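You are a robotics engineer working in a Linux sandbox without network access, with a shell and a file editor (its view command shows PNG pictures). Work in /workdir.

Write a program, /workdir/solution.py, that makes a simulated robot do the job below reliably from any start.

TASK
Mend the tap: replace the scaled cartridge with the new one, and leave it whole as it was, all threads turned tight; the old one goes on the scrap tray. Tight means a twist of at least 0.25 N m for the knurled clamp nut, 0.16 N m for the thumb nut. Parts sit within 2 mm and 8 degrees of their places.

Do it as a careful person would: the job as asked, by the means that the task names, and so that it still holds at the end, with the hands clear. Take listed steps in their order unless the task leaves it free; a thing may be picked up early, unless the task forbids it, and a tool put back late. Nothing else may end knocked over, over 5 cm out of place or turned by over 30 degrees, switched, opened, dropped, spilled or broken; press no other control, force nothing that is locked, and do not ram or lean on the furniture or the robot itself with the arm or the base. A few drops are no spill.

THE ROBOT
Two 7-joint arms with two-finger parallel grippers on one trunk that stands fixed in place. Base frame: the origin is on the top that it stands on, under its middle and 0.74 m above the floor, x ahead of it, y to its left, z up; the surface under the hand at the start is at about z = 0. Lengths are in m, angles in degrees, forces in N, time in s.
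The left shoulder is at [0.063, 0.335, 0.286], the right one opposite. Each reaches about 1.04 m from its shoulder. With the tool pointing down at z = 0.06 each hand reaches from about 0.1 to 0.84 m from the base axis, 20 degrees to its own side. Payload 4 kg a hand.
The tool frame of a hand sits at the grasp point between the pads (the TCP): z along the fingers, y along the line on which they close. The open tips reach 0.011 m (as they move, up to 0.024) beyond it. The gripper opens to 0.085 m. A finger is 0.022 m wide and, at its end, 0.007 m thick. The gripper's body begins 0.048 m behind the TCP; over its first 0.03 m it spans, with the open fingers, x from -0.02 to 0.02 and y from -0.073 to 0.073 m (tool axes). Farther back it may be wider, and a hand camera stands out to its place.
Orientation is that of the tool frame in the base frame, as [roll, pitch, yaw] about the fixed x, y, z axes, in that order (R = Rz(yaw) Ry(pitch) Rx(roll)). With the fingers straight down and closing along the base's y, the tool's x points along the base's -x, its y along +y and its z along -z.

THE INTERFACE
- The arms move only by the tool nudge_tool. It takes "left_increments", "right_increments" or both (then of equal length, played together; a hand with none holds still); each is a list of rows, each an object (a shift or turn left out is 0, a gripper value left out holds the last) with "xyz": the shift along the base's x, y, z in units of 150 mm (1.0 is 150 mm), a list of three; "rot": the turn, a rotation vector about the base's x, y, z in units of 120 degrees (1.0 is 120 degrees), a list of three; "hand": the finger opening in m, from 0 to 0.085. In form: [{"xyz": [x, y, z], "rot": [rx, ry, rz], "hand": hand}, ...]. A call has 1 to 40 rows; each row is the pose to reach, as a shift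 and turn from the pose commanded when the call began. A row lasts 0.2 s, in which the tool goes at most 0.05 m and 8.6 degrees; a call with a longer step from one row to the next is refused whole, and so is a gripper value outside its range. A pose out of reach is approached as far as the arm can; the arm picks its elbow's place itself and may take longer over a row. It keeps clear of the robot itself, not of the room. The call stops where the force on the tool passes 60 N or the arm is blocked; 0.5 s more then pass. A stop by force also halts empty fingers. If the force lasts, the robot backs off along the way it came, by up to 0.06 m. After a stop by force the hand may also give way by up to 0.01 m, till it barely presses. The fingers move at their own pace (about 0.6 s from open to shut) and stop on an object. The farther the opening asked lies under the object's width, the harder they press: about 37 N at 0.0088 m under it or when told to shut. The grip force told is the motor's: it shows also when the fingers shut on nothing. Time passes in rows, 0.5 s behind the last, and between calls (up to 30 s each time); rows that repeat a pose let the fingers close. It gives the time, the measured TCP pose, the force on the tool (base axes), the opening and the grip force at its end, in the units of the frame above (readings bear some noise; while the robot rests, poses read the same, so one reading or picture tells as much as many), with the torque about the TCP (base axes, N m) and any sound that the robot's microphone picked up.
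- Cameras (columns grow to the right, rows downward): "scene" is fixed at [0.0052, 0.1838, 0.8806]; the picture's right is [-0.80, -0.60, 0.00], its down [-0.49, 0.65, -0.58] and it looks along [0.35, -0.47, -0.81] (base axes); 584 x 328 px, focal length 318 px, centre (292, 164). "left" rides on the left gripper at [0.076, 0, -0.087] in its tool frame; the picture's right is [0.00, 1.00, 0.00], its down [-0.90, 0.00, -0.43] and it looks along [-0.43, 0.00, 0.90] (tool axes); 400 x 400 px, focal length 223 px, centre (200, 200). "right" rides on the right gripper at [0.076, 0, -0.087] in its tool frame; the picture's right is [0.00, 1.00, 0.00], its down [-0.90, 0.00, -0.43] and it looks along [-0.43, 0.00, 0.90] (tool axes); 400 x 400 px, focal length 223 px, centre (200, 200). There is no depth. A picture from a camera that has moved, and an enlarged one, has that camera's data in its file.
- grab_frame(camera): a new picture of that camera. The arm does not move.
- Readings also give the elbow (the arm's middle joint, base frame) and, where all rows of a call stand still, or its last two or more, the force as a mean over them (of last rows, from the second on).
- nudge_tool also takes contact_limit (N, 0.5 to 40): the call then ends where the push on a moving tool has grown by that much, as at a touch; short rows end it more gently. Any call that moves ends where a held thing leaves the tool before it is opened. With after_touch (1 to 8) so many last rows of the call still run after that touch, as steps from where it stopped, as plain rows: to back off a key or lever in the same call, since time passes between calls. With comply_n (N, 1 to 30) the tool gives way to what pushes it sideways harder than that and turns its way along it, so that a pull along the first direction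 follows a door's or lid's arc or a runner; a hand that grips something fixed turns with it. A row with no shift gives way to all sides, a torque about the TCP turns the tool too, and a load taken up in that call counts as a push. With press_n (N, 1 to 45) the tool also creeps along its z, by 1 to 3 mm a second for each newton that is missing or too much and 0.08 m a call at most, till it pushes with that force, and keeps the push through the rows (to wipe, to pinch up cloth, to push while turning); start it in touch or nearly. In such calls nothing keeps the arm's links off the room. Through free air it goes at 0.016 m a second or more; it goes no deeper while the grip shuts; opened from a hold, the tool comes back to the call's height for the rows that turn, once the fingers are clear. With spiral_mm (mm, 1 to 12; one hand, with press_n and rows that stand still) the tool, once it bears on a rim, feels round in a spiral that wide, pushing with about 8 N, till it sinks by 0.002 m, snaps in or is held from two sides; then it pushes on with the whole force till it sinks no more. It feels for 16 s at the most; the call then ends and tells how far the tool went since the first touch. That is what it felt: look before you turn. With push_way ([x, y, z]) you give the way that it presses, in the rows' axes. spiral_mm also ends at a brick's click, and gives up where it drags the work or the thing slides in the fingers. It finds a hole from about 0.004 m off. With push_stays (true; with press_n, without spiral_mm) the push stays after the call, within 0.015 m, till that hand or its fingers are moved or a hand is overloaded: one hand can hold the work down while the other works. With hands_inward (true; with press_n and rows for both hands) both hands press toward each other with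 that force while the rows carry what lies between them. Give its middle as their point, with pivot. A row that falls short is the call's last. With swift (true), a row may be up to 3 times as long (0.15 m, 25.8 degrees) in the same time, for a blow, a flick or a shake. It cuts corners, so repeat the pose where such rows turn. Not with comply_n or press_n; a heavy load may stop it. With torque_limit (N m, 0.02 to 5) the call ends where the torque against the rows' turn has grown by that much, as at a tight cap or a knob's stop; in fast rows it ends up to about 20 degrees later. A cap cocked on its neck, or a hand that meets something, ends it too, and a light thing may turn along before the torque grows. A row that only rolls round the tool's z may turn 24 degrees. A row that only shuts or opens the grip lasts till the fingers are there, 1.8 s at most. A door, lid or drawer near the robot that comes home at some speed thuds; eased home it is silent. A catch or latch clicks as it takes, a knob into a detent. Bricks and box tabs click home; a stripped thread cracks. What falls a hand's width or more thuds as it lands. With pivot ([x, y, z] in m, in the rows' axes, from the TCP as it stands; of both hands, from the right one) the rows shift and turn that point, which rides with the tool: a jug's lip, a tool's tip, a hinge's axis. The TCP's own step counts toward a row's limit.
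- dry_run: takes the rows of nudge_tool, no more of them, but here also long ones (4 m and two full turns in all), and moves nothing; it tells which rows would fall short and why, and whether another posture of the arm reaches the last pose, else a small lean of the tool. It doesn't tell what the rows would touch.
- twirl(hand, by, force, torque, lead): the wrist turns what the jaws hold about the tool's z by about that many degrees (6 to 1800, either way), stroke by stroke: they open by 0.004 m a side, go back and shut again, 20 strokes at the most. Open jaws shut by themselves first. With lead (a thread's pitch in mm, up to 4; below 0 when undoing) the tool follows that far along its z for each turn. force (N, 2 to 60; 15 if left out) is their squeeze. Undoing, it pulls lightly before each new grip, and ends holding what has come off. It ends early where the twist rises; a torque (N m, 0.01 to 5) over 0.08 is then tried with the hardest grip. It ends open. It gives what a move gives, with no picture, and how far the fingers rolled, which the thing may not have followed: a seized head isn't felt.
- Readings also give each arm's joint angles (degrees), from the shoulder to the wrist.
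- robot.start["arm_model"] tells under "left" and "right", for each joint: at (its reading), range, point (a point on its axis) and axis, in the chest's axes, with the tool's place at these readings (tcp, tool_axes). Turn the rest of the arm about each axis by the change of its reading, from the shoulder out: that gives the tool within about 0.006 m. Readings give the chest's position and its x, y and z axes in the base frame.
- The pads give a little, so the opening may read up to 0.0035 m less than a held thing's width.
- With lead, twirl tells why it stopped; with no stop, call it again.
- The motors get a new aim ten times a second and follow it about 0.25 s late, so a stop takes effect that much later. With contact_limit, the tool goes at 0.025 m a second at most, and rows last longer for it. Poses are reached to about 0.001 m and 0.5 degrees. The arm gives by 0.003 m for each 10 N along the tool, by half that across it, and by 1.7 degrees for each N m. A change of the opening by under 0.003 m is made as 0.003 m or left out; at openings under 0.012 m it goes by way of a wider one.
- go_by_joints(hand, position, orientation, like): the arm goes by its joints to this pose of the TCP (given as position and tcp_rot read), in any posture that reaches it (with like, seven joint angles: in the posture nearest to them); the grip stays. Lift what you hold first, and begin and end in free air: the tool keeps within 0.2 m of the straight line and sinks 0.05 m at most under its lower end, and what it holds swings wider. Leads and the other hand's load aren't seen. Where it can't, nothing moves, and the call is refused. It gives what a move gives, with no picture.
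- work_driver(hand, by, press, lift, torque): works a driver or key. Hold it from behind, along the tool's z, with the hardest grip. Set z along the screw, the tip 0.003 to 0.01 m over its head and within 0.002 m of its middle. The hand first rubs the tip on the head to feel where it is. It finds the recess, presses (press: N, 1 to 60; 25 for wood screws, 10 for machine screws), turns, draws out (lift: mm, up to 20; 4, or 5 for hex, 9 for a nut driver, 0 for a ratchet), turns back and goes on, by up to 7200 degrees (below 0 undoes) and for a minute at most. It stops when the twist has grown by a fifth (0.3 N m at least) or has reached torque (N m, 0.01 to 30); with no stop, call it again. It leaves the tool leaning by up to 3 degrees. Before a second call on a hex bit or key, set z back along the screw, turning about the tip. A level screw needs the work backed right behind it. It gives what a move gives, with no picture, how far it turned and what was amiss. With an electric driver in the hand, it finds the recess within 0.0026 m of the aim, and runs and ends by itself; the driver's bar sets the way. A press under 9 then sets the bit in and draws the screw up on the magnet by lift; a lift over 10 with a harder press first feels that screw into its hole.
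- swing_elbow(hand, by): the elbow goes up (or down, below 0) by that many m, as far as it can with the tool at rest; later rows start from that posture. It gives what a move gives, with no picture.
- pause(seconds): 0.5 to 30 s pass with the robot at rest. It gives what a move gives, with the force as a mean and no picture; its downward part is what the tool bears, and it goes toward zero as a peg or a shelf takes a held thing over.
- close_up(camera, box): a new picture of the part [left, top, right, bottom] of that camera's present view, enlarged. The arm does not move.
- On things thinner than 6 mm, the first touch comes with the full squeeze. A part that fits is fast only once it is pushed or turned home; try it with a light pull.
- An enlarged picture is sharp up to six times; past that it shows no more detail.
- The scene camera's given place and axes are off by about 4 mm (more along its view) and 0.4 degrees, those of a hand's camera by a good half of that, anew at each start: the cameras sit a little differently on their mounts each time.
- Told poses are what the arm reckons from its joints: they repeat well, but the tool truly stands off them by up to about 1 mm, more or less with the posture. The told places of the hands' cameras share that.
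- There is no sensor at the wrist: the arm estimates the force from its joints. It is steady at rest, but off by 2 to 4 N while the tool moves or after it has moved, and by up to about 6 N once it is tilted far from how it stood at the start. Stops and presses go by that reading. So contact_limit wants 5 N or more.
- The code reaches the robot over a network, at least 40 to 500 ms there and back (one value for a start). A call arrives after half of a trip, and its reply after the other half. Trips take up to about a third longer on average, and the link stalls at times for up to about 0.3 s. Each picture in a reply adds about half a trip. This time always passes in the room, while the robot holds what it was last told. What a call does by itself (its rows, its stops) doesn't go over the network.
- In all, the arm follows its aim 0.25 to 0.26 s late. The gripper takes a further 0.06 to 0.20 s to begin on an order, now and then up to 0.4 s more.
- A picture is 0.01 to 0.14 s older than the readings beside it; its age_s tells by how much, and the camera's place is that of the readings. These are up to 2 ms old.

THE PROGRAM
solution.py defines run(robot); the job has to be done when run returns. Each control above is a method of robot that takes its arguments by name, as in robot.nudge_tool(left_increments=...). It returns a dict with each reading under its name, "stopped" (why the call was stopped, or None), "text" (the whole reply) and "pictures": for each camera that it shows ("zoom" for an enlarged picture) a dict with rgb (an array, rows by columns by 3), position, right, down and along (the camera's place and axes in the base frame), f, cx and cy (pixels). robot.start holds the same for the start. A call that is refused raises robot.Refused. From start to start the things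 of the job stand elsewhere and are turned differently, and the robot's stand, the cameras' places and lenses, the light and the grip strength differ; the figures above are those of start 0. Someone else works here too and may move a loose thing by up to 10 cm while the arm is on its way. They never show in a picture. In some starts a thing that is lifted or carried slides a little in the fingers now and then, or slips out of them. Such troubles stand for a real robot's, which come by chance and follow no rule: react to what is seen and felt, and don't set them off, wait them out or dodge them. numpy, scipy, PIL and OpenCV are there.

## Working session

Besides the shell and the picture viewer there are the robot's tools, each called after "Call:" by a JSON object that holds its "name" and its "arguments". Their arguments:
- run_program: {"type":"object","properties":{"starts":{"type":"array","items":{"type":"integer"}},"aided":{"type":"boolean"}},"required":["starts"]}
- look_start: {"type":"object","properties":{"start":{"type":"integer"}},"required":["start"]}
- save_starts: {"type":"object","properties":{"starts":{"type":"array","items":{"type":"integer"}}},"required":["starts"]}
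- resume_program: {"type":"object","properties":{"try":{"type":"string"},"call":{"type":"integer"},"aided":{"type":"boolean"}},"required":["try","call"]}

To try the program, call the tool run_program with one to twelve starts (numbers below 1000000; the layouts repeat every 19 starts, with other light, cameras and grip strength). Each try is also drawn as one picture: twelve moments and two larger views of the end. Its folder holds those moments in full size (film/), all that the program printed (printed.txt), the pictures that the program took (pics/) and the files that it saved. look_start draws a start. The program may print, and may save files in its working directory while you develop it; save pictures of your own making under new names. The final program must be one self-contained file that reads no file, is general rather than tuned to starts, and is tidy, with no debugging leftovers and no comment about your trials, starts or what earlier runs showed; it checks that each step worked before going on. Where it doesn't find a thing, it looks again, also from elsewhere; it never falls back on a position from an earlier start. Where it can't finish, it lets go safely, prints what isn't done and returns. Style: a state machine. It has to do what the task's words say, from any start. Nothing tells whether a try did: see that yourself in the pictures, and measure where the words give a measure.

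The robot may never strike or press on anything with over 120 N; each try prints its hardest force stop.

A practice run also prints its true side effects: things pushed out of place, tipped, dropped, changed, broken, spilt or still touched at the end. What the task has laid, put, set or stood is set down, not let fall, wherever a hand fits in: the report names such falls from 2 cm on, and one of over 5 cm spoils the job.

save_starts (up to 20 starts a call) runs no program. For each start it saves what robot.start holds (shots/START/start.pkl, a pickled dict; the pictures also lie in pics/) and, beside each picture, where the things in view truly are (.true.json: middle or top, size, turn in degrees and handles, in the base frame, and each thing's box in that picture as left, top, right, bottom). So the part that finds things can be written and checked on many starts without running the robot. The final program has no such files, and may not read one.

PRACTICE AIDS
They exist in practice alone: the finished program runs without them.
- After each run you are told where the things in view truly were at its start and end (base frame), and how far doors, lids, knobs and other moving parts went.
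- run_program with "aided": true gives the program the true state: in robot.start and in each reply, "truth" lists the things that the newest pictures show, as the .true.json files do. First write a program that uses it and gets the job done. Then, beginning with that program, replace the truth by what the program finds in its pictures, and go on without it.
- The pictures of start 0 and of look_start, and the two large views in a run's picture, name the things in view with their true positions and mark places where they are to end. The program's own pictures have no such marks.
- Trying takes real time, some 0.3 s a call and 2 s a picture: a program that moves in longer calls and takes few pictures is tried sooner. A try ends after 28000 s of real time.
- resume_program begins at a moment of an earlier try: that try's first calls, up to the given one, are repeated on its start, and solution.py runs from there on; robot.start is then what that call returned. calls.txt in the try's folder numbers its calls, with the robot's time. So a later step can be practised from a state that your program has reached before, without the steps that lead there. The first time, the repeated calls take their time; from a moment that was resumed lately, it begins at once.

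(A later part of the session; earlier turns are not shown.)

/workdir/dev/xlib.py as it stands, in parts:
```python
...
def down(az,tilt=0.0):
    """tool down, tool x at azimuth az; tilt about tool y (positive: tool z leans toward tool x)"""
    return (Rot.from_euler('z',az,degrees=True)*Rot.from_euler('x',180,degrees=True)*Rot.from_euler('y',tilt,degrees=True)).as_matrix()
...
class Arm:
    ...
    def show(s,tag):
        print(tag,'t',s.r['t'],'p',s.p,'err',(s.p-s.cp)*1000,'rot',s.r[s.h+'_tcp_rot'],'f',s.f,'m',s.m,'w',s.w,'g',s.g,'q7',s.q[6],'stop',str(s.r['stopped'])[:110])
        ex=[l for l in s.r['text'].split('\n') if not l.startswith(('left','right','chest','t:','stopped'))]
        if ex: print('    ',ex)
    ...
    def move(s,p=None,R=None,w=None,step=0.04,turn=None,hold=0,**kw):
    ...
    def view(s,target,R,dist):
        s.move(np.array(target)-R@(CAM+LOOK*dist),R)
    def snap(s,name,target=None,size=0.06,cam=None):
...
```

Call:
{"name": "run_program", "arguments": {"starts": [1,2,3,4,5,6,7,8,9,10,11,12], "aided": true}}

```text
start 1: the program ran to its end; ended at 59 s after 39 calls; force stops 0; side effects: none; picture: runs/013_start1/film.png
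truly, at the start (base frame, m): new cartridge middle [0.171, 0.06, 0.036], turned -93.0 degrees; tap lever middle [0.171, -0.09, 0.149], turned -90.0 degrees; dome cover middle [0.208, -0.09, 0.12], turned -90.0 degrees; thumb nut middle [0.208, -0.09, 0.159], turned -90.0 degrees; scrap tray middle [0.185, -0.251, 0.014], turned 84.0 degrees; mixer tap leaflet middle [0.475, -0.115, 0.133], turned -103.0 degrees; yellow whale t-shirt middle [0.504, -0.497, 0.033], its own corners (two of the hem, then the upper outer ends) [[0.593, -0.462, 0.013], [0.51, -0.457, 0.002], [0.427, -0.429, 0.004], [0.54, -0.589, 0.001]], the middle of its top edge [0.423, -0.535, 0.006], 21% lying open; spare mixer tap middle [0.191, -0.09, 0.058], turned -90.0 degrees
truly, at the end (base frame, m): new cartridge middle [0.171, 0.06, 0.036], turned -93.0 degrees; tap lever middle [0.171, -0.09, 0.149], turned -90.0 degrees; dome cover middle [0.208, -0.09, 0.12], turned -90.0 degrees; thumb nut middle [0.208, -0.09, 0.159], turned -90.0 degrees; scrap tray middle [0.185, -0.251, 0.014], turned 84.0 degrees; blue spares tray middle [0.174, 0.08, 0.006], turned -93.0 degrees; spare mixer tap middle [0.191, -0.09, 0.058], turned -90.0 degrees; mixer tap leaflet middle [0.475, -0.115, 0.133], turned -103.0 degrees; yellow whale t-shirt middle [0.504, -0.497, 0.033], its own corners (two of the hem, then the upper outer ends) [[0.593, -0.462, 0.013], [0.51, -0.457, 0.002], [0.427, -0.429, 0.004], [0.54, -0.589, 0.001]], the middle of its top edge [0.423, -0.535, 0.006], 21% lying open
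first [-0.0375  0.051  -0.2939] [0.171, 0.06, 0.036] -93.0 0 0.0851 0.0 None None
above [-0.0023 -0.0001 -0.0783] [0.171, 0.06, 0.036] -93.0 0 0.0506 0.0 None None
carried [-0.0018  0.0002 -0.0145] [0.171, 0.06, 0.21] -93.0 0 0.025 37.6 None None
above [-0.0015  0.0006 -0.2525] [0.171, 0.06, 0.036] -93.0 0 0.0506 0.0 None None
carried [-0.0013  0.0004 -0.3623] [0.171, 0.06, 0.036] -93.0 0 0.0 29.3 None None
above [-0.0011  0.0006 -0.0778] [0.171, 0.06, 0.036] -93.0 0 0.0496 0.1 None None
carried [-0.0014  0.0003 -0.0137] [0.171, 0.06, 0.21] -93.0 0 0.025 38.5 None None

start 2: the program crashed; ended at 27 s after 15 calls; force stops 0; side effects: new cartridge is still touched; picture: runs/013_start2/film.png
truly, at the start (base frame, m): new cartridge middle [0.419, 0.3, 0.036], turned -136.0 degrees; tap lever middle [0.304, 0.205, 0.149], turned -135.0 degrees; dome cover middle [0.331, 0.178, 0.12], turned -135.0 degrees; thumb nut middle [0.331, 0.178, 0.159], turned -135.0 degrees; scrap tray middle [0.161, 0.115, 0.014], turned -86.0 degrees; mixer tap leaflet middle [0.499, -0.013, 0.133], turned -136.0 degrees; spare mixer tap middle [0.319, 0.191, 0.058], turned -135.0 degrees; blue spares tray middle [0.434, 0.313, 0.006], turned -136.0 degrees; yellow whale t-shirt middle [0.252, -0.319, 0.033], its own corners (two of the hem, then the upper outer ends) [[0.34, -0.357, 0.013], [0.284, -0.295, 0.002], [0.246, -0.216, 0.004], [0.213, -0.409, 0.001]], the middle of its top edge [0.168, -0.288, 0.006], 21% lying open
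truly, at the end (base frame, m): new cartridge middle [0.338, 0.296, 0.057], turned -124.0 degrees; tap lever middle [0.304, 0.205, 0.149], turned -135.0 degrees; dome cover middle [0.331, 0.178, 0.12], turned -135.0 degrees; thumb nut middle [0.331, 0.178, 0.159], turned -135.0 degrees; scrap tray middle [0.161, 0.115, 0.014], turned -86.0 degrees; spare mixer tap middle [0.319, 0.191, 0.058], turned -135.0 degrees; blue spares tray middle [0.434, 0.313, 0.006], turned -136.0 degrees; mixer tap leaflet middle [0.499, -0.013, 0.133], turned -136.0 degrees
first [ 0.0866  0.0444 -0.2914] [0.419, 0.3, 0.036] -136.0 0 0.0852 0.0 None None
above [-0.0036  0.0211 -0.0772] [0.419, 0.3, 0.036] -136.0 0 0.0504 0.0 None None
carried [-0.0046  0.0037 -0.025 ] [0.323, 0.282, 0.151] -136.0 8 0.0223 43.3 None None
!! t 26.8 p [0.3422 0.2936 0.0736] err [0. 0. 0.] rot [-177.2, -1.7, 0.2] f [2.8 1.2 0.1] m [0.03 0.14 0.04] w 0.026 g 42.9 q7 -51.9 stop stopped in row 4 (right hand): the arm was blocked; the commanded pose is now the measured one
     ['stops so far: 1']
Traceback (most recent call last):
  File "solution.py", line 94, in run
    mv(C+[0,0,0.07]);mv(C+[0,0,0.04],step=0.002,contact_limit=6);a.grip(0.05);mv(C+[0,0,0.11])
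                     ~~^^^^^^^^^^^^^^^^^^^^^^^^^^^^^^^^^^^^^^^^^
  File "solution.py", line 83, in mv
    r=a.move(*x,**k)
  File "solution.py", line 41, in move
    r=s.rows(rows,**kw)
  File "solution.py", line 25, in rows
    return s.take(s.robot.nudge_tool(**{s.h+'_increments':rows},**kw))
                  ~~~~~~~~~~~~~~~~~~^^^^^^^^^^^^^^^^^^^^^^^^^^^^^^^^^
Refused: the rows must be a list of 1 to 40 entries

start 3: the program ran to its end; ended at 20 s after 15 calls; force stops 0; side effects: none; picture: runs/013_start3/film.png
truly, at the start (base frame, m): new cartridge middle [0.241, 0.363, 0.036], turned -87.0 degrees; tap lever middle [0.22, 0.21, 0.149], turned -90.0 degrees; dome cover middle [0.258, 0.21, 0.12], turned -90.0 degrees; thumb nut middle [0.258, 0.21, 0.159], turned -90.0 degrees; scrap tray middle [0.164, -0.004, 0.014], turned 171.0 degrees; mixer tap leaflet middle [0.512, 0.212, 0.133], turned -85.0 degrees; spare mixer tap middle [0.24, 0.21, 0.058], turned -90.0 degrees; yellow whale t-shirt middle [0.554, -0.197, 0.033], its own corners (two of the hem, then the upper outer ends) [[0.642, -0.162, 0.013], [0.56, -0.157, 0.002], [0.477, -0.129, 0.004], [0.589, -0.289, 0.001]], the middle of its top edge [0.473, -0.235, 0.006], 21% lying open; folded blue t-shirt middle [0.544, 0.594, 0.03], turned 91.0 degrees; blue spares tray middle [0.242, 0.383, 0.006], turned -87.0 degrees; folded grey t-shirt middle [0.548, 0.601, 0.01], turned 89.0 degrees
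truly, at the end (base frame, m): new cartridge middle [0.228, 0.359, 0.015], turned -12.0 degrees; tap lever middle [0.22, 0.21, 0.149], turned -90.0 degrees; dome cover middle [0.258, 0.21, 0.12], turned -90.0 degrees; thumb nut middle [0.258, 0.21, 0.159], turned -90.0 degrees; scrap tray middle [0.164, -0.004, 0.014], turned 171.0 degrees; blue spares tray middle [0.242, 0.383, 0.006], turned -87.0 degrees; spare mixer tap middle [0.24, 0.21, 0.058], turned -90.0 degrees; mixer tap leaflet middle [0.512, 0.212, 0.133], turned -85.0 degrees; folded blue t-shirt middle [0.544, 0.594, 0.03], turned 91.0 degrees; folded grey t-shirt middle [0.548, 0.601, 0.01], turned 89.0 degrees
first [-0.0309  0.0826 -0.2893] [0.241, 0.363, 0.036] -87.0 0 0.0852 0.0 None None
above [-0.0145  0.0295 -0.0747] [0.241, 0.363, 0.036] -87.0 0 0.0504 0.0 None None
carried [ 0.0396  0.0269 -0.2049] [0.228, 0.359, 0.015] -12.0 90 0.0 30.5 None None
above [ 0.0396  0.0268 -0.2002] [0.228, 0.359, 0.015] -12.0 90 0.0504 0.0 None None

start 4: the program ran to its end; ended at 44 s after 31 calls; force stops 0; side effects: none; picture: runs/013_start4/film.png
truly, at the start (base frame, m): new cartridge middle [0.237, 0.369, 0.036], turned -90.0 degrees; tap lever middle [0.22, 0.21, 0.149], turned -90.0 degrees; dome cover middle [0.258, 0.21, 0.12], turned -90.0 degrees; thumb nut middle [0.258, 0.21, 0.159], turned -90.0 degrees; scrap tray middle [0.182, 0.01, 0.014], turned -161.0 degrees; mixer tap leaflet middle [0.563, 0.219, 0.133], turned -84.0 degrees; spare mixer tap middle [0.24, 0.21, 0.058], turned -90.0 degrees; yellow whale t-shirt middle [0.554, -0.197, 0.033], its own corners (two of the hem, then the upper outer ends) [[0.642, -0.162, 0.013], [0.56, -0.157, 0.002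], [0.477, -0.129, 0.004], [0.589, -0.289, 0.001]], the middle of its top edge [0.473, -0.235, 0.006], 21% lying open; folded blue t-shirt middle [0.544, 0.594, 0.03], turned 91.0 degrees; folded grey t-shirt middle [0.548, 0.601, 0.01], turned 89.0 degrees
truly, at the end (base frame, m): new cartridge middle [0.237, 0.369, 0.036], turned -90.0 degrees; tap lever middle [0.22, 0.21, 0.149], turned -90.0 degrees; dome cover middle [0.258, 0.21, 0.12], turned -90.0 degrees; thumb nut middle [0.258, 0.21, 0.159], turned -90.0 degrees; scrap tray middle [0.182, 0.01, 0.014], turned -161.0 degrees; spare mixer tap middle [0.24, 0.21, 0.058], turned -90.0 degrees; blue spares tray middle [0.238, 0.389, 0.006], turned -90.0 degrees; mixer tap leaflet middle [0.563, 0.219, 0.133], turned -84.0 degrees; folded blue t-shirt middle [0.544, 0.594, 0.03], turned 91.0 degrees; folded grey t-shirt middle [0.548, 0.601, 0.01], turned 89.0 degrees
first [-0.0483  0.1284 -0.2941] [0.237, 0.369, 0.036] -90.0 0 0.0853 0.2 None None
above [-0.029   0.0691 -0.0775] [0.237, 0.369, 0.036] -90.0 0 0.0505 0.1 None None
carried [-0.0177  0.0713 -0.1869] [0.237, 0.369, 0.036] -90.0 0 0.0 29.6 None None
above [-0.0173  0.0702 -0.0778] [0.237, 0.369, 0.036] -90.0 0 0.0505 0.0 None None
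carried [-0.018   0.0713 -0.1873] [0.237, 0.369, 0.036] -90.0 0 0.0 30.5 None None
above [-0.0178  0.0698 -0.0778] [0.237, 0.369, 0.036] -90.0 0 0.0505 0.0 None None
carried [-0.0175  0.0714 -0.1868] [0.237, 0.369, 0.036] -90.0 0 0.0 29.7 None None

start 5: the program ran to its end; ended at 58 s after 39 calls; force stops 0; side effects: none; picture: runs/013_start5/film.png
truly, at the start (base frame, m): new cartridge middle [0.218, 0.07, 0.036], turned -90.0 degrees; tap lever middle [0.221, -0.09, 0.149], turned -90.0 degrees; dome cover middle [0.258, -0.09, 0.12], turned -90.0 degrees; thumb nut middle [0.258, -0.09, 0.159], turned -90.0 degrees; scrap tray middle [0.257, -0.253, 0.014], turned -152.0 degrees; mixer tap leaflet middle [0.505, -0.158, 0.133], turned -91.0 degrees; yellow whale t-shirt middle [0.554, -0.497, 0.033], its own corners (two of the hem, then the upper outer ends) [[0.643, -0.462, 0.013], [0.56, -0.457, 0.002], [0.477, -0.429, 0.004], [0.59, -0.589, 0.001]], the middle of its top edge [0.473, -0.535, 0.006], 21% lying open; spare mixer tap middle [0.241, -0.09, 0.058], turned -90.0 degrees
truly, at the end (base frame, m): new cartridge middle [0.219, 0.069, 0.036], turned -90.0 degrees; tap lever middle [0.221, -0.09, 0.149], turned -90.0 degrees; dome cover middle [0.258, -0.09, 0.12], turned -90.0 degrees; thumb nut middle [0.258, -0.09, 0.159], turned -90.0 degrees; scrap tray middle [0.257, -0.253, 0.014], turned -152.0 degrees; blue spares tray middle [0.22, 0.09, 0.006], turned -90.0 degrees; spare mixer tap middle [0.241, -0.09, 0.058], turned -90.0 degrees; mixer tap leaflet middle [0.505, -0.158, 0.133], turned -91.0 degrees; yellow whale t-shirt middle [0.554, -0.497, 0.033], its own corners (two of the hem, then the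 upper outer ends) [[0.643, -0.462, 0.013], [0.56, -0.457, 0.002], [0.477, -0.429, 0.004], [0.59, -0.589, 0.001]], the middle of its top edge [0.473, -0.535, 0.006], 21% lying open; folded blue t-shirt middle [0.544, 0.294, 0.03], turned 91.0 degrees; folded grey t-shirt middle [0.548, 0.302, 0.01], turned 89.0 degrees
first [-0.0401  0.0602 -0.294 ] [0.218, 0.07, 0.036] -90.0 0 0.0853 0.0 None None
above [-0.0015  0.0007 -0.0779] [0.218, 0.07, 0.036] -90.0 0 0.0504 0.0 None None
carried [-0.001  -0.0001 -0.0137] [0.218, 0.069, 0.21] -90.0 0 0.0248 31.4 None None
above [-0.0002 -0.0004 -0.2527] [0.219, 0.069, 0.036] -90.0 0 0.0504 0.0 None None
carried [-0.002   0.0002 -0.3617] [0.219, 0.069, 0.036] -90.0 0 0.0 19.7 None None
above [-0.0017 -0.0004 -0.0784] [0.219, 0.069, 0.036] -90.0 0 0.0496 0.2 None None
carried [-0.0024 -0.0001 -0.0148] [0.217, 0.069, 0.21] -90.0 0 0.0248 31.7 None None

start 6: the program ran to its end; ended at 60 s after 39 calls; force stops 0; side effects: none; picture: runs/013_start6/film.png
truly, at the start (base frame, m): new cartridge middle [0.244, -0.027, 0.036], turned -96.0 degrees; tap lever middle [0.221, -0.19, 0.149], turned -90.0 degrees; dome cover middle [0.258, -0.19, 0.12], turned -90.0 degrees; thumb nut middle [0.258, -0.19, 0.159], turned -90.0 degrees; scrap tray middle [0.213, -0.444, 0.014], turned 9.0 degrees; mixer tap leaflet middle [0.502, -0.239, 0.133], turned -81.0 degrees; yellow whale t-shirt middle [0.554, -0.597, 0.033], its own corners (two of the hem, then the upper outer ends) [[0.643, -0.562, 0.013], [0.56, -0.557, 0.002], [0.477, -0.529, 0.004], [0.59, -0.689, 0.001]], the middle of its top edge [0.473, -0.635, 0.006], 21% lying open; spare mixer tap middle [0.241, -0.19, 0.058], turned -90.0 degrees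; blue spares tray middle [0.248, -0.007, 0.006], turned -96.0 degrees; folded blue t-shirt middle [0.544, 0.194, 0.03], turned 91.0 degrees
truly, at the end (base frame, m): new cartridge middle [0.244, -0.027, 0.036], turned -98.0 degrees; tap lever middle [0.221, -0.19, 0.149], turned -90.0 degrees; dome cover middle [0.258, -0.19, 0.12], turned -90.0 degrees; thumb nut middle [0.258, -0.19, 0.159], turned -90.0 degrees; scrap tray middle [0.213, -0.444, 0.014], turned 9.0 degrees; blue spares tray middle [0.248, -0.007, 0.006], turned -96.0 degrees; spare mixer tap middle [0.241, -0.19, 0.058], turned -90.0 degrees; mixer tap leaflet middle [0.502, -0.239, 0.133], turned -81.0 degrees; folded blue t-shirt middle [0.544, 0.194, 0.03], turned 91.0 degrees; folded grey t-shirt middle [0.548, 0.202, 0.01], turned 89.0 degrees; yellow whale t-shirt middle [0.554, -0.597, 0.033], its own corners (two of the hem, then the upper outer ends) [[0.643, -0.562, 0.013], [0.56, -0.557, 0.002], [0.477, -0.529, 0.004], [0.59, -0.689, 0.001]], the middle of its top edge [0.473, -0.635, 0.006], 21% lying open
first [-0.0134  0.0634 -0.2943] [0.244, -0.027, 0.036] -96.0 0 0.0852 0.0 None None
above [-0.0016 -0.0002 -0.0777] [0.244, -0.027, 0.036] -96.0 0 0.0504 0.0 None None
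carried [-0.0012  0.     -0.0147] [0.244, -0.027, 0.21] -96.0 0 0.0249 43.6 None None
above [-0.0013 -0.0011 -0.252 ] [0.244, -0.027, 0.036] -97.0 0 0.0504 0.0 None None
carried [-0.0011  0.0001 -0.3615] [0.244, -0.027, 0.036] -97.0 0 0.0 28.6 None None
above [-0.0017 -0.0009 -0.0771] [0.244, -0.027, 0.036] -97.0 0 0.0504 0.1 None None
carried [-0.0011  0.0001 -0.0134] [0.244, -0.027, 0.21] -97.0 1 0.0249 43.5 None None

start 7: the program ran to its end; ended at 39 s after 31 calls; force stops 0; side effects: none; picture: runs/013_start7/film.png
truly, at the start (base frame, m): new cartridge middle [0.232, 0.368, 0.036], turned -98.0 degrees; tap lever middle [0.22, 0.21, 0.149], turned -90.0 degrees; dome cover middle [0.258, 0.21, 0.12], turned -90.0 degrees; thumb nut middle [0.258, 0.21, 0.159], turned -90.0 degrees; scrap tray middle [0.187, -0.004, 0.014], turned 171.0 degrees; mixer tap leaflet middle [0.565, 0.18, 0.133], turned -87.0 degrees; folded blue t-shirt middle [0.543, 0.594, 0.03], turned 91.0 degrees; folded grey t-shirt middle [0.548, 0.602, 0.01], turned 89.0 degrees; spare mixer tap middle [0.24, 0.21, 0.058], turned -90.0 degrees; yellow whale t-shirt middle [0.554, -0.197, 0.033], its own corners (two of the hem, then the upper outer ends) [[0.643, -0.162, 0.013], [0.56, -0.157, 0.002], [0.477, -0.129, 0.004], [0.59, -0.289, 0.001]], the middle of its top edge [0.473, -0.235, 0.006], 21% lying open; blue spares tray middle [0.236, 0.388, 0.006], turned -98.0 degrees
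truly, at the end (base frame, m): new cartridge middle [0.232, 0.368, 0.036], turned -98.0 degrees; tap lever middle [0.223, 0.207, 0.149], turned -92.0 degrees; dome cover middle [0.26, 0.205, 0.12], turned -92.0 degrees; thumb nut middle [0.26, 0.205, 0.159], turned -92.0 degrees; scrap tray middle [0.187, -0.004, 0.014], turned 171.0 degrees; spare mixer tap middle [0.243, 0.206, 0.058], turned -92.0 degrees; blue spares tray middle [0.236, 0.388, 0.006], turned -98.0 degrees; folded blue t-shirt middle [0.543, 0.594, 0.03], turned 91.0 degrees; mixer tap leaflet middle [0.565, 0.18, 0.133], turned -87.0 degrees; folded grey t-shirt middle [0.548, 0.602, 0.01], turned 89.0 degrees
first [-0.0592  0.1391 -0.2854] [0.232, 0.368, 0.036] -98.0 0 0.0853 0.0 None None
above [-0.0344  0.0798 -0.0728] [0.232, 0.368, 0.036] -98.0 0 0.0504 0.4 None None
carried [-0.0347  0.081  -0.1796] [0.232, 0.368, 0.036] -98.0 0 0.0 27.3 None None
above [-0.0342  0.0812 -0.0689] [0.232, 0.368, 0.036] -98.0 0 0.0504 0.1 None None
carried [-0.0341  0.0812 -0.1796] [0.232, 0.368, 0.036] -98.0 0 0.0 28.1 None None
above [-0.0345  0.081  -0.069 ] [0.232, 0.368, 0.036] -98.0 0 0.0504 0.1 None None
carried [-0.0345  0.0812 -0.1792] [0.232, 0.368, 0.036] -98.0 0 0.0 28.1 None None

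start 8: the program ran to its end; ended at 55 s after 39 calls; force stops 0; side effects: none; picture: runs/013_start8/film.png
truly, at the start (base frame, m): new cartridge middle [0.183, 0.017, 0.036], turned -92.0 degrees; tap lever middle [0.17, -0.14, 0.149], turned -90.0 degrees; dome cover middle [0.208, -0.14, 0.12], turned -90.0 degrees; thumb nut middle [0.208, -0.14, 0.159], turned -90.0 degrees; scrap tray middle [0.193, -0.36, 0.014], turned 72.0 degrees; mixer tap leaflet middle [0.491, -0.192, 0.133], turned -96.0 degrees; yellow whale t-shirt middle [0.504, -0.547, 0.033], its own corners (two of the hem, then the upper outer ends) [[0.592, -0.512, 0.013], [0.51, -0.507, 0.002], [0.427, -0.479, 0.004], [0.539, -0.639, 0.001]], the middle of its top edge [0.423, -0.585, 0.006], 21% lying open; folded blue t-shirt middle [0.494, 0.244, 0.03], turned 91.0 degrees; folded grey t-shirt middle [0.498, 0.251, 0.01], turned 89.0 degrees
truly, at the end (base frame, m): new cartridge middle [0.183, 0.016, 0.036], turned -92.0 degrees; tap lever middle [0.17, -0.14, 0.149], turned -90.0 degrees; dome cover middle [0.208, -0.14, 0.12], turned -90.0 degrees; thumb nut middle [0.208, -0.14, 0.159], turned -90.0 degrees; scrap tray middle [0.193, -0.36, 0.014], turned 72.0 degrees; blue spares tray middle [0.186, 0.036, 0.006], turned -92.0 degrees; spare mixer tap middle [0.19, -0.14, 0.058], turned -90.0 degrees; yellow whale t-shirt middle [0.504, -0.547, 0.033], its own corners (two of the hem, then the upper outer ends) [[0.592, -0.512, 0.013], [0.51, -0.507, 0.002], [0.427, -0.479, 0.004], [0.539, -0.639, 0.001]], the middle of its top edge [0.423, -0.585, 0.006], 21% lying open; mixer tap leaflet middle [0.491, -0.192, 0.133], turned -96.0 degrees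; folded blue t-shirt middle [0.494, 0.244, 0.03], turned 91.0 degrees
first [-0.0254  0.0568 -0.294 ] [0.183, 0.017, 0.036] -92.0 0 0.0851 0.0 None None
above [-0.0017 -0.0002 -0.0777] [0.183, 0.017, 0.036] -92.0 0 0.0504 0.0 None None
carried [-0.001  -0.0001 -0.0137] [0.183, 0.018, 0.21] -92.0 0 0.0249 42.4 None None
above [-0.0018 -0.0013 -0.2517] [0.183, 0.017, 0.036] -92.0 0 0.0504 0.0 None None
carried [-0.0015  0.0001 -0.3627] [0.183, 0.017, 0.036] -92.0 0 0.0 32.4 None None
above [-0.0011  0.0001 -0.0779] [0.183, 0.017, 0.036] -92.0 0 0.0496 0.1 None None
carried [-0.002   0.0004 -0.013 ] [0.182, 0.017, 0.211] -92.0 0 0.0249 41.7 None None

start 9: the program ran to its end; ended at 52 s after 39 calls; force stops 0; side effects: none; picture: runs/013_start9/film.png
truly, at the start (base frame, m): new cartridge middle [0.247, 0.058, 0.036], turned -87.0 degrees; tap lever middle [0.221, -0.09, 0.149], turned -90.0 degrees; dome cover middle [0.258, -0.09, 0.12], turned -90.0 degrees; thumb nut middle [0.258, -0.09, 0.159], turned -90.0 degrees; scrap tray middle [0.199, -0.277, 0.014], turned 126.0 degrees; mixer tap leaflet middle [0.565, -0.096, 0.133], turned -91.0 degrees; yellow whale t-shirt middle [0.554, -0.497, 0.033], its own corners (two of the hem, then the upper outer ends) [[0.643, -0.462, 0.013], [0.56, -0.457, 0.002], [0.477, -0.429, 0.004], [0.59, -0.589, 0.001]], the middle of its top edge [0.473, -0.535, 0.006], 21% lying open; folded blue t-shirt middle [0.544, 0.294, 0.03], turned 91.0 degrees; folded grey t-shirt middle [0.548, 0.302, 0.01], turned 89.0 degrees; spare mixer tap middle [0.241, -0.09, 0.058], turned -90.0 degrees
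truly, at the end (base frame, m): new cartridge middle [0.247, 0.057, 0.036], turned -87.0 degrees; tap lever middle [0.221, -0.09, 0.149], turned -90.0 degrees; dome cover middle [0.258, -0.09, 0.12], turned -90.0 degrees; thumb nut middle [0.258, -0.09, 0.159], turned -90.0 degrees; scrap tray middle [0.199, -0.277, 0.014], turned 126.0 degrees; blue spares tray middle [0.247, 0.078, 0.006], turned -87.0 degrees; spare mixer tap middle [0.241, -0.09, 0.058], turned -90.0 degrees; mixer tap leaflet middle [0.565, -0.096, 0.133], turned -91.0 degrees; yellow whale t-shirt middle [0.554, -0.497, 0.033], its own corners (two of the hem, then the upper outer ends) [[0.643, -0.462, 0.013], [0.56, -0.457, 0.002], [0.477, -0.429, 0.004], [0.59, -0.589, 0.001]], the middle of its top edge [0.473, -0.535, 0.006], 21% lying open; folded blue t-shirt middle [0.544, 0.294, 0.03], turned 91.0 degrees; folded grey t-shirt middle [0.548, 0.302, 0.01], turned 89.0 degrees
first [-0.0112  0.0477 -0.2937] [0.247, 0.058, 0.036] -87.0 0 0.0851 0.0 None None
above [-0.0012 -0.0008 -0.0778] [0.247, 0.058, 0.036] -87.0 0 0.0504 0.0 None None
carried [-0.0018  0.     -0.0141] [0.246, 0.058, 0.21] -87.0 0 0.0248 37.4 None None
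above [-0.0002 -0.0001 -0.2526] [0.247, 0.058, 0.036] -87.0 0 0.0504 0.0 None None
carried [-0.0013  0.0009 -0.3619] [0.247, 0.058, 0.036] -87.0 0 0.0 28.7 None None
above [-0.0013  0.0003 -0.0778] [0.247, 0.058, 0.036] -87.0 0 0.0504 0.1 None None
carried [-0.0013 -0.0004 -0.0143] [0.247, 0.057, 0.21] -87.0 0 0.0248 37.9 None None

start 10: the program ran to its end; ended at 53 s after 39 calls; force stops 0; side effects: none; picture: runs/013_start10/film.png
truly, at the start (base frame, m): new cartridge middle [0.221, 0.058, 0.036], turned -89.0 degrees; tap lever middle [0.22, -0.09, 0.149], turned -90.0 degrees; dome cover middle [0.258, -0.09, 0.12], turned -90.0 degrees; thumb nut middle [0.258, -0.09, 0.159], turned -90.0 degrees; scrap tray middle [0.261, -0.284, 0.014], turned -87.0 degrees; mixer tap leaflet middle [0.511, -0.103, 0.133], turned -81.0 degrees; yellow whale t-shirt middle [0.554, -0.497, 0.033], its own corners (two of the hem, then the upper outer ends) [[0.642, -0.462, 0.013], [0.56, -0.457, 0.002], [0.477, -0.429, 0.004], [0.589, -0.589, 0.001]], the middle of its top edge [0.473, -0.535, 0.006], 21% lying open; spare mixer tap middle [0.24, -0.09, 0.058], turned -90.0 degrees; blue spares tray middle [0.222, 0.078, 0.006], turned -89.0 degrees
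truly, at the end (base frame, m): new cartridge middle [0.22, 0.056, 0.036], turned -88.0 degrees; tap lever middle [0.22, -0.09, 0.149], turned -90.0 degrees; dome cover middle [0.258, -0.09, 0.12], turned -90.0 degrees; thumb nut middle [0.258, -0.09, 0.159], turned -90.0 degrees; scrap tray middle [0.261, -0.284, 0.014], turned -87.0 degrees; blue spares tray middle [0.222, 0.078, 0.006], turned -89.0 degrees; spare mixer tap middle [0.24, -0.09, 0.058], turned -90.0 degrees; yellow whale t-shirt middle [0.554, -0.497, 0.033], its own corners (two of the hem, then the upper outer ends) [[0.642, -0.462, 0.013], [0.56, -0.457, 0.002], [0.477, -0.429, 0.004], [0.589, -0.589, 0.001]], the middle of its top edge [0.473, -0.535, 0.006], 21% lying open; mixer tap leaflet middle [0.511, -0.103, 0.133], turned -81.0 degrees
first [-0.037   0.0483 -0.2935] [0.221, 0.058, 0.036] -89.0 0 0.0851 0.0 None None
above [-0.0017  0.0001 -0.0774] [0.221, 0.058, 0.036] -89.0 0 0.0504 0.1 None None
carried [-0.0013 -0.001  -0.0138] [0.221, 0.057, 0.21] -89.0 1 0.0248 42.5 None None
above [-0.0012  0.0001 -0.2524] [0.221, 0.057, 0.036] -88.0 0 0.0504 0.1 None None
carried [-0.0022  0.0004 -0.3626] [0.221, 0.057, 0.036] -88.0 0 0.0 31.9 None None
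above [-0.002   0.0003 -0.0774] [0.221, 0.057, 0.036] -88.0 0 0.0504 0.1 None None
carried [-0.003  -0.0001 -0.0139] [0.219, 0.057, 0.21] -88.0 0 0.0248 41.8 None None

start 11: the program ran to its end; ended at 53 s after 39 calls; force stops 0; side effects: none; picture: runs/013_start11/film.png
truly, at the start (base frame, m): new cartridge middle [0.218, -0.03, 0.036], turned -90.0 degrees; tap lever middle [0.221, -0.19, 0.149], turned -90.0 degrees; dome cover middle [0.258, -0.19, 0.12], turned -90.0 degrees; thumb nut middle [0.258, -0.19, 0.159], turned -90.0 degrees; scrap tray middle [0.201, -0.442, 0.014], turned -39.0 degrees; mixer tap leaflet middle [0.521, -0.176, 0.133], turned -106.0 degrees; folded blue t-shirt middle [0.544, 0.194, 0.03], turned 91.0 degrees; yellow whale t-shirt middle [0.554, -0.597, 0.033], its own corners (two of the hem, then the upper outer ends) [[0.643, -0.562, 0.013], [0.56, -0.557, 0.002], [0.477, -0.529, 0.004], [0.59, -0.689, 0.001]], the middle of its top edge [0.473, -0.635, 0.006], 21% lying open
truly, at the end (base frame, m): new cartridge middle [0.219, -0.031, 0.036], turned -90.0 degrees; tap lever middle [0.221, -0.19, 0.149], turned -90.0 degrees; dome cover middle [0.258, -0.19, 0.12], turned -90.0 degrees; scrap tray middle [0.201, -0.442, 0.014], turned -39.0 degrees; blue spares tray middle [0.22, -0.01, 0.006], turned -90.0 degrees; spare mixer tap middle [0.241, -0.19, 0.058], turned -90.0 degrees; mixer tap leaflet middle [0.521, -0.176, 0.133], turned -106.0 degrees; folded blue t-shirt middle [0.544, 0.194, 0.03], turned 91.0 degrees; yellow whale t-shirt middle [0.554, -0.597, 0.033], its own corners (two of the hem, then the upper outer ends) [[0.643, -0.562, 0.013], [0.56, -0.557, 0.002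], [0.477, -0.529, 0.004], [0.59, -0.689, 0.001]], the middle of its top edge [0.473, -0.635, 0.006], 21% lying open; folded grey t-shirt middle [0.548, 0.202, 0.01], turned 89.0 degrees
first [-0.0396  0.0604 -0.2936] [0.218, -0.03, 0.036] -90.0 0 0.0852 0.2 None None
above [-0.0013  0.     -0.0783] [0.218, -0.03, 0.036] -90.0 0 0.0503 0.1 None None
carried [-0.0007 -0.0001 -0.0139] [0.218, -0.03, 0.21] -90.0 0 0.0248 44.1 None None
above [-0.0019 -0.0016 -0.2524] [0.218, -0.031, 0.036] -90.0 0 0.0503 0.1 None None
carried [-0.0023  0.     -0.3614] [0.218, -0.031, 0.036] -90.0 0 0.0 34.0 None None
above [-0.0024  0.0004 -0.0777] [0.218, -0.031, 0.036] -90.0 0 0.0503 0.1 None None
carried [-0.001  -0.0003 -0.0137] [0.218, -0.031, 0.21] -90.0 0 0.0248 43.4 None None

start 12: the program ran to its end; ended at 60 s after 39 calls; force stops 0; side effects: none; picture: runs/013_start12/film.png
truly, at the start (base frame, m): new cartridge middle [0.188, 0.022, 0.036], turned -83.0 degrees; tap lever middle [0.17, -0.14, 0.149], turned -90.0 degrees; dome cover middle [0.208, -0.14, 0.12], turned -90.0 degrees; thumb nut middle [0.208, -0.14, 0.159], turned -90.0 degrees; scrap tray middle [0.208, -0.353, 0.014], turned 126.0 degrees; mixer tap leaflet middle [0.51, -0.129, 0.133], turned -95.0 degrees; yellow whale t-shirt middle [0.504, -0.547, 0.033], its own corners (two of the hem, then the upper outer ends) [[0.592, -0.512, 0.013], [0.51, -0.507, 0.002], [0.427, -0.479, 0.004], [0.539, -0.639, 0.001]], the middle of its top edge [0.423, -0.585, 0.006], 21% lying open; folded blue t-shirt middle [0.494, 0.244, 0.03], turned 91.0 degrees; folded grey t-shirt middle [0.498, 0.251, 0.01], turned 89.0 degrees; spare mixer tap middle [0.19, -0.14, 0.058], turned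 -90.0 degrees
truly, at the end (base frame, m): new cartridge middle [0.189, 0.022, 0.036], turned -82.0 degrees; tap lever middle [0.17, -0.14, 0.149], turned -90.0 degrees; dome cover middle [0.208, -0.14, 0.12], turned -90.0 degrees; thumb nut middle [0.208, -0.14, 0.159], turned -90.0 degrees; scrap tray middle [0.208, -0.353, 0.014], turned 126.0 degrees; blue spares tray middle [0.188, 0.042, 0.006], turned -83.0 degrees; spare mixer tap middle [0.19, -0.14, 0.058], turned -90.0 degrees; mixer tap leaflet middle [0.51, -0.129, 0.133], turned -95.0 degrees; yellow whale t-shirt middle [0.504, -0.547, 0.033], its own corners (two of the hem, then the upper outer ends) [[0.592, -0.512, 0.013], [0.51, -0.507, 0.002], [0.427, -0.479, 0.004], [0.539, -0.639, 0.001]], the middle of its top edge [0.423, -0.585, 0.006], 21% lying open
first [-0.0202  0.0616 -0.2944] [0.188, 0.022, 0.036] -83.0 0 0.0851 0.0 None None
above [-0.0018 -0.0004 -0.0775] [0.188, 0.022, 0.036] -83.0 0 0.0503 0.0 None None
carried [-0.0005  0.0003 -0.0135] [0.189, 0.023, 0.21] -83.0 0 0.0248 37.3 None None
above [-0.0007 -0.0012 -0.2529] [0.189, 0.022, 0.036] -83.0 0 0.0503 0.1 None None
carried [-0.001  -0.0001 -0.3626] [0.189, 0.022, 0.036] -83.0 0 0.0 30.5 None None
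above [-0.0006 -0.0004 -0.0782] [0.189, 0.022, 0.036] -83.0 0 0.0503 0.1 None None
carried [-0.0005 -0.0003 -0.0138] [0.189, 0.022, 0.211] -83.0 0 0.0248 37.7 None None
```

```bash
cd /workdir; stat -c '%y %n' runs/013_start*/film.png | sort | cut -c12-19,36-; cat > dev/e12.py <<'E'
import time
def run(robot):
    a=Arm(robot,'left');b=Arm(robot,'right')
    tap=np.array([0.308,-0.14,0.0])
    def dry(a,p,R):
        rv=Rot.from_matrix(R@a.cR.T).as_rotvec(degrees=True)
        r=robot.dry_run(**{a.h+'_increments':[{'xyz':((np.array(p)+[0,0,0.15]-a.cp)/0.15).tolist(),'rot':(rv/120).tolist()},{'xyz':((np.array(p)-a.cp)/0.15).tolist(),'rot':(rv/120).tolist()}]})
        print(p,{k:v for k,v in r.items() if k not in('truth','text')})
    a.move([0.40,0.2,0.36],down(-90));a.move([0.36,0.18,0.36],down(0));a.show('a')
    b.move([0.40,-0.3,0.36],down(90));b.move([0.36,-0.18,0.36],down(0));b.show('b')
    a.snap('sl');b.snap('sr')
    b.move([0.15,-0.66,0.36],down(-70));b.show('idle');print(b.q,b.r['right_elbow'])
    a.move([0.3,-0.1,0.3],down(-70))
    dry(a,[0.2,-0.37,0.05],down(-75))
    dry(a,[0.2,-0.44,0.05],down(-75,20))
    dry(a,[0.15,-0.36,0.05],down(-75,10))
    dry(a,[0.12,-0.0,0.05],down(-75,0))
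    dry(a,[0.2,-0.5,0.05],down(-75,0))
    D=tap+[-0.013,0,0.155]
    for k,(az,tl,d) in enumerate([(-200,0,.16),(-110,0,.16),(-110,25,.24),(-20,25,.16),(-20,-10,.24),(70,0,.16),(0,0,.16)]):
        a.view(D,down(az,tl),d);a.snap('cal%d'%k,D,0.065)
E
cat dev/xlib.py dev/e12.py > solution.py
```

```text
00:00:00 runs/013_start1/film.png
00:00:00 runs/013_start10/film.png
00:00:00 runs/013_start11/film.png
00:00:00 runs/013_start12/film.png
00:00:00 runs/013_start2/film.png
00:00:00 runs/013_start3/film.png
00:00:00 runs/013_start4/film.png
00:00:00 runs/013_start5/film.png
00:00:00 runs/013_start6/film.png
00:00:00 runs/013_start7/film.png
00:00:00 runs/013_start8/film.png
00:00:00 runs/013_start9/film.png
```

Call:
{"name": "run_program", "arguments": {"starts": [0], "aided": true}}

```text
start 0: the program ran to its end; ended at 36 s after 27 calls; force stops 0; side effects: none; picture: runs/014_start0/film.png
truly, at the start (base frame, m): new cartridge middle [0.266, 0.008, 0.036], turned -88.0 degrees; tap lever middle [0.27, -0.14, 0.149], turned -90.0 degrees; dome cover middle [0.308, -0.14, 0.12], turned -90.0 degrees; thumb nut middle [0.308, -0.14, 0.159], turned -90.0 degrees; scrap tray middle [0.248, -0.362, 0.014], turned -21.0 degrees; mixer tap leaflet middle [0.561, -0.24, 0.133], turned -91.0 degrees; folded blue t-shirt middle [0.594, 0.244, 0.03], turned 91.0 degrees; folded grey t-shirt middle [0.598, 0.251, 0.01], turned 89.0 degrees; spare mixer tap middle [0.29, -0.14, 0.058], turned -90.0 degrees; blue spares tray middle [0.267, 0.028, 0.006], turned -88.0 degrees; yellow whale t-shirt middle [0.604, -0.547, 0.033], its own corners (two of the hem, then the upper outer ends) [[0.692, -0.512, 0.013], [0.61, -0.507, 0.002], [0.527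, -0.479, 0.004], [0.639, -0.639, 0.001]], the middle of its top edge [0.523, -0.585, 0.006], 21% lying open
truly, at the end (base frame, m): new cartridge middle [0.266, 0.008, 0.036], turned -88.0 degrees; tap lever middle [0.27, -0.14, 0.149], turned -90.0 degrees; dome cover middle [0.308, -0.14, 0.12], turned -90.0 degrees; thumb nut middle [0.308, -0.14, 0.159], turned -90.0 degrees; scrap tray middle [0.248, -0.362, 0.014], turned -21.0 degrees; spare mixer tap middle [0.29, -0.14, 0.058], turned -90.0 degrees; blue spares tray middle [0.267, 0.028, 0.006], turned -88.0 degrees; mixer tap leaflet middle [0.561, -0.24, 0.133], turned -91.0 degrees
a t 5.5 p [0.3599 0.1798 0.3598] err [-0.1 -0.2 -0.2] rot [-179.9, -0.1, 0.1] f [ 3.  -0.3 -0.2] m [0.15 0.69 0.02] w 0.0853 g 0.1 q7 -26.2 stop None
b t 9.9 p [ 0.3977 -0.3518  0.3693] err [  37.7 -171.8    9.3] rot [180.0, 0.3, 114.8] f [-0.3  0.7  1.9] m [-0.18 -0.04  0.  ] w 0.0853 g 0.1 q7 -175.3 stop None
idle t 13.7 p [ 0.2497 -0.6863  0.3683] err [ 99.7 -26.3   8.3] rot [179.6, 0.2, 65.7] f [-0.9  0.2 -0.5] m [-0.17 -0.17  0.05] w 0.0853 g 0.0 q7 -175.4 stop None
[ -15.9   52.7  119.7   83.2  -51.7  117.4 -175.4] [0.381, -0.4371, 0.5369]
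[0.2, -0.37, 0.05] {'stopped': None, 'left hand would fall short': 'row 1, 2 (row 1: the arm would meet the other arm; short by 0.132 m and 2.0 degrees; no clear posture reaches the last pose from here; it does with the tool turned by [-14.0, -4.0, 0.0] degrees about the base axes)', 'pictures': {}}
[0.2, -0.44, 0.05] {'stopped': None, 'left hand would fall short': 'row 1, 2 (row 1: the arm would meet the other arm; short by 0.175 m and 10.0 degrees; no clear posture reaches the last pose from here; it does with the tool turned by [-14.0, -4.0, 0.0] degrees about the base axes)', 'pictures': {}}
[0.15, -0.36, 0.05] {'stopped': None, 'left hand would fall short': 'row 1, 2 (row 1: the arm would meet the other arm; short by 0.105 m and 3.0 degrees; no clear posture reaches the last pose from here)', 'pictures': {}}
[0.12, -0.0, 0.05] {'stopped': None, 'every row is in reach': '', 'pictures': {}}
[0.2, -0.5, 0.05] {'stopped': None, 'left hand would fall short': 'row 1, 2 (row 1: the arm would meet the other arm; short by 0.256 m and 3.0 degrees; no clear posture reaches the last pose from here)', 'pictures': {}}
```

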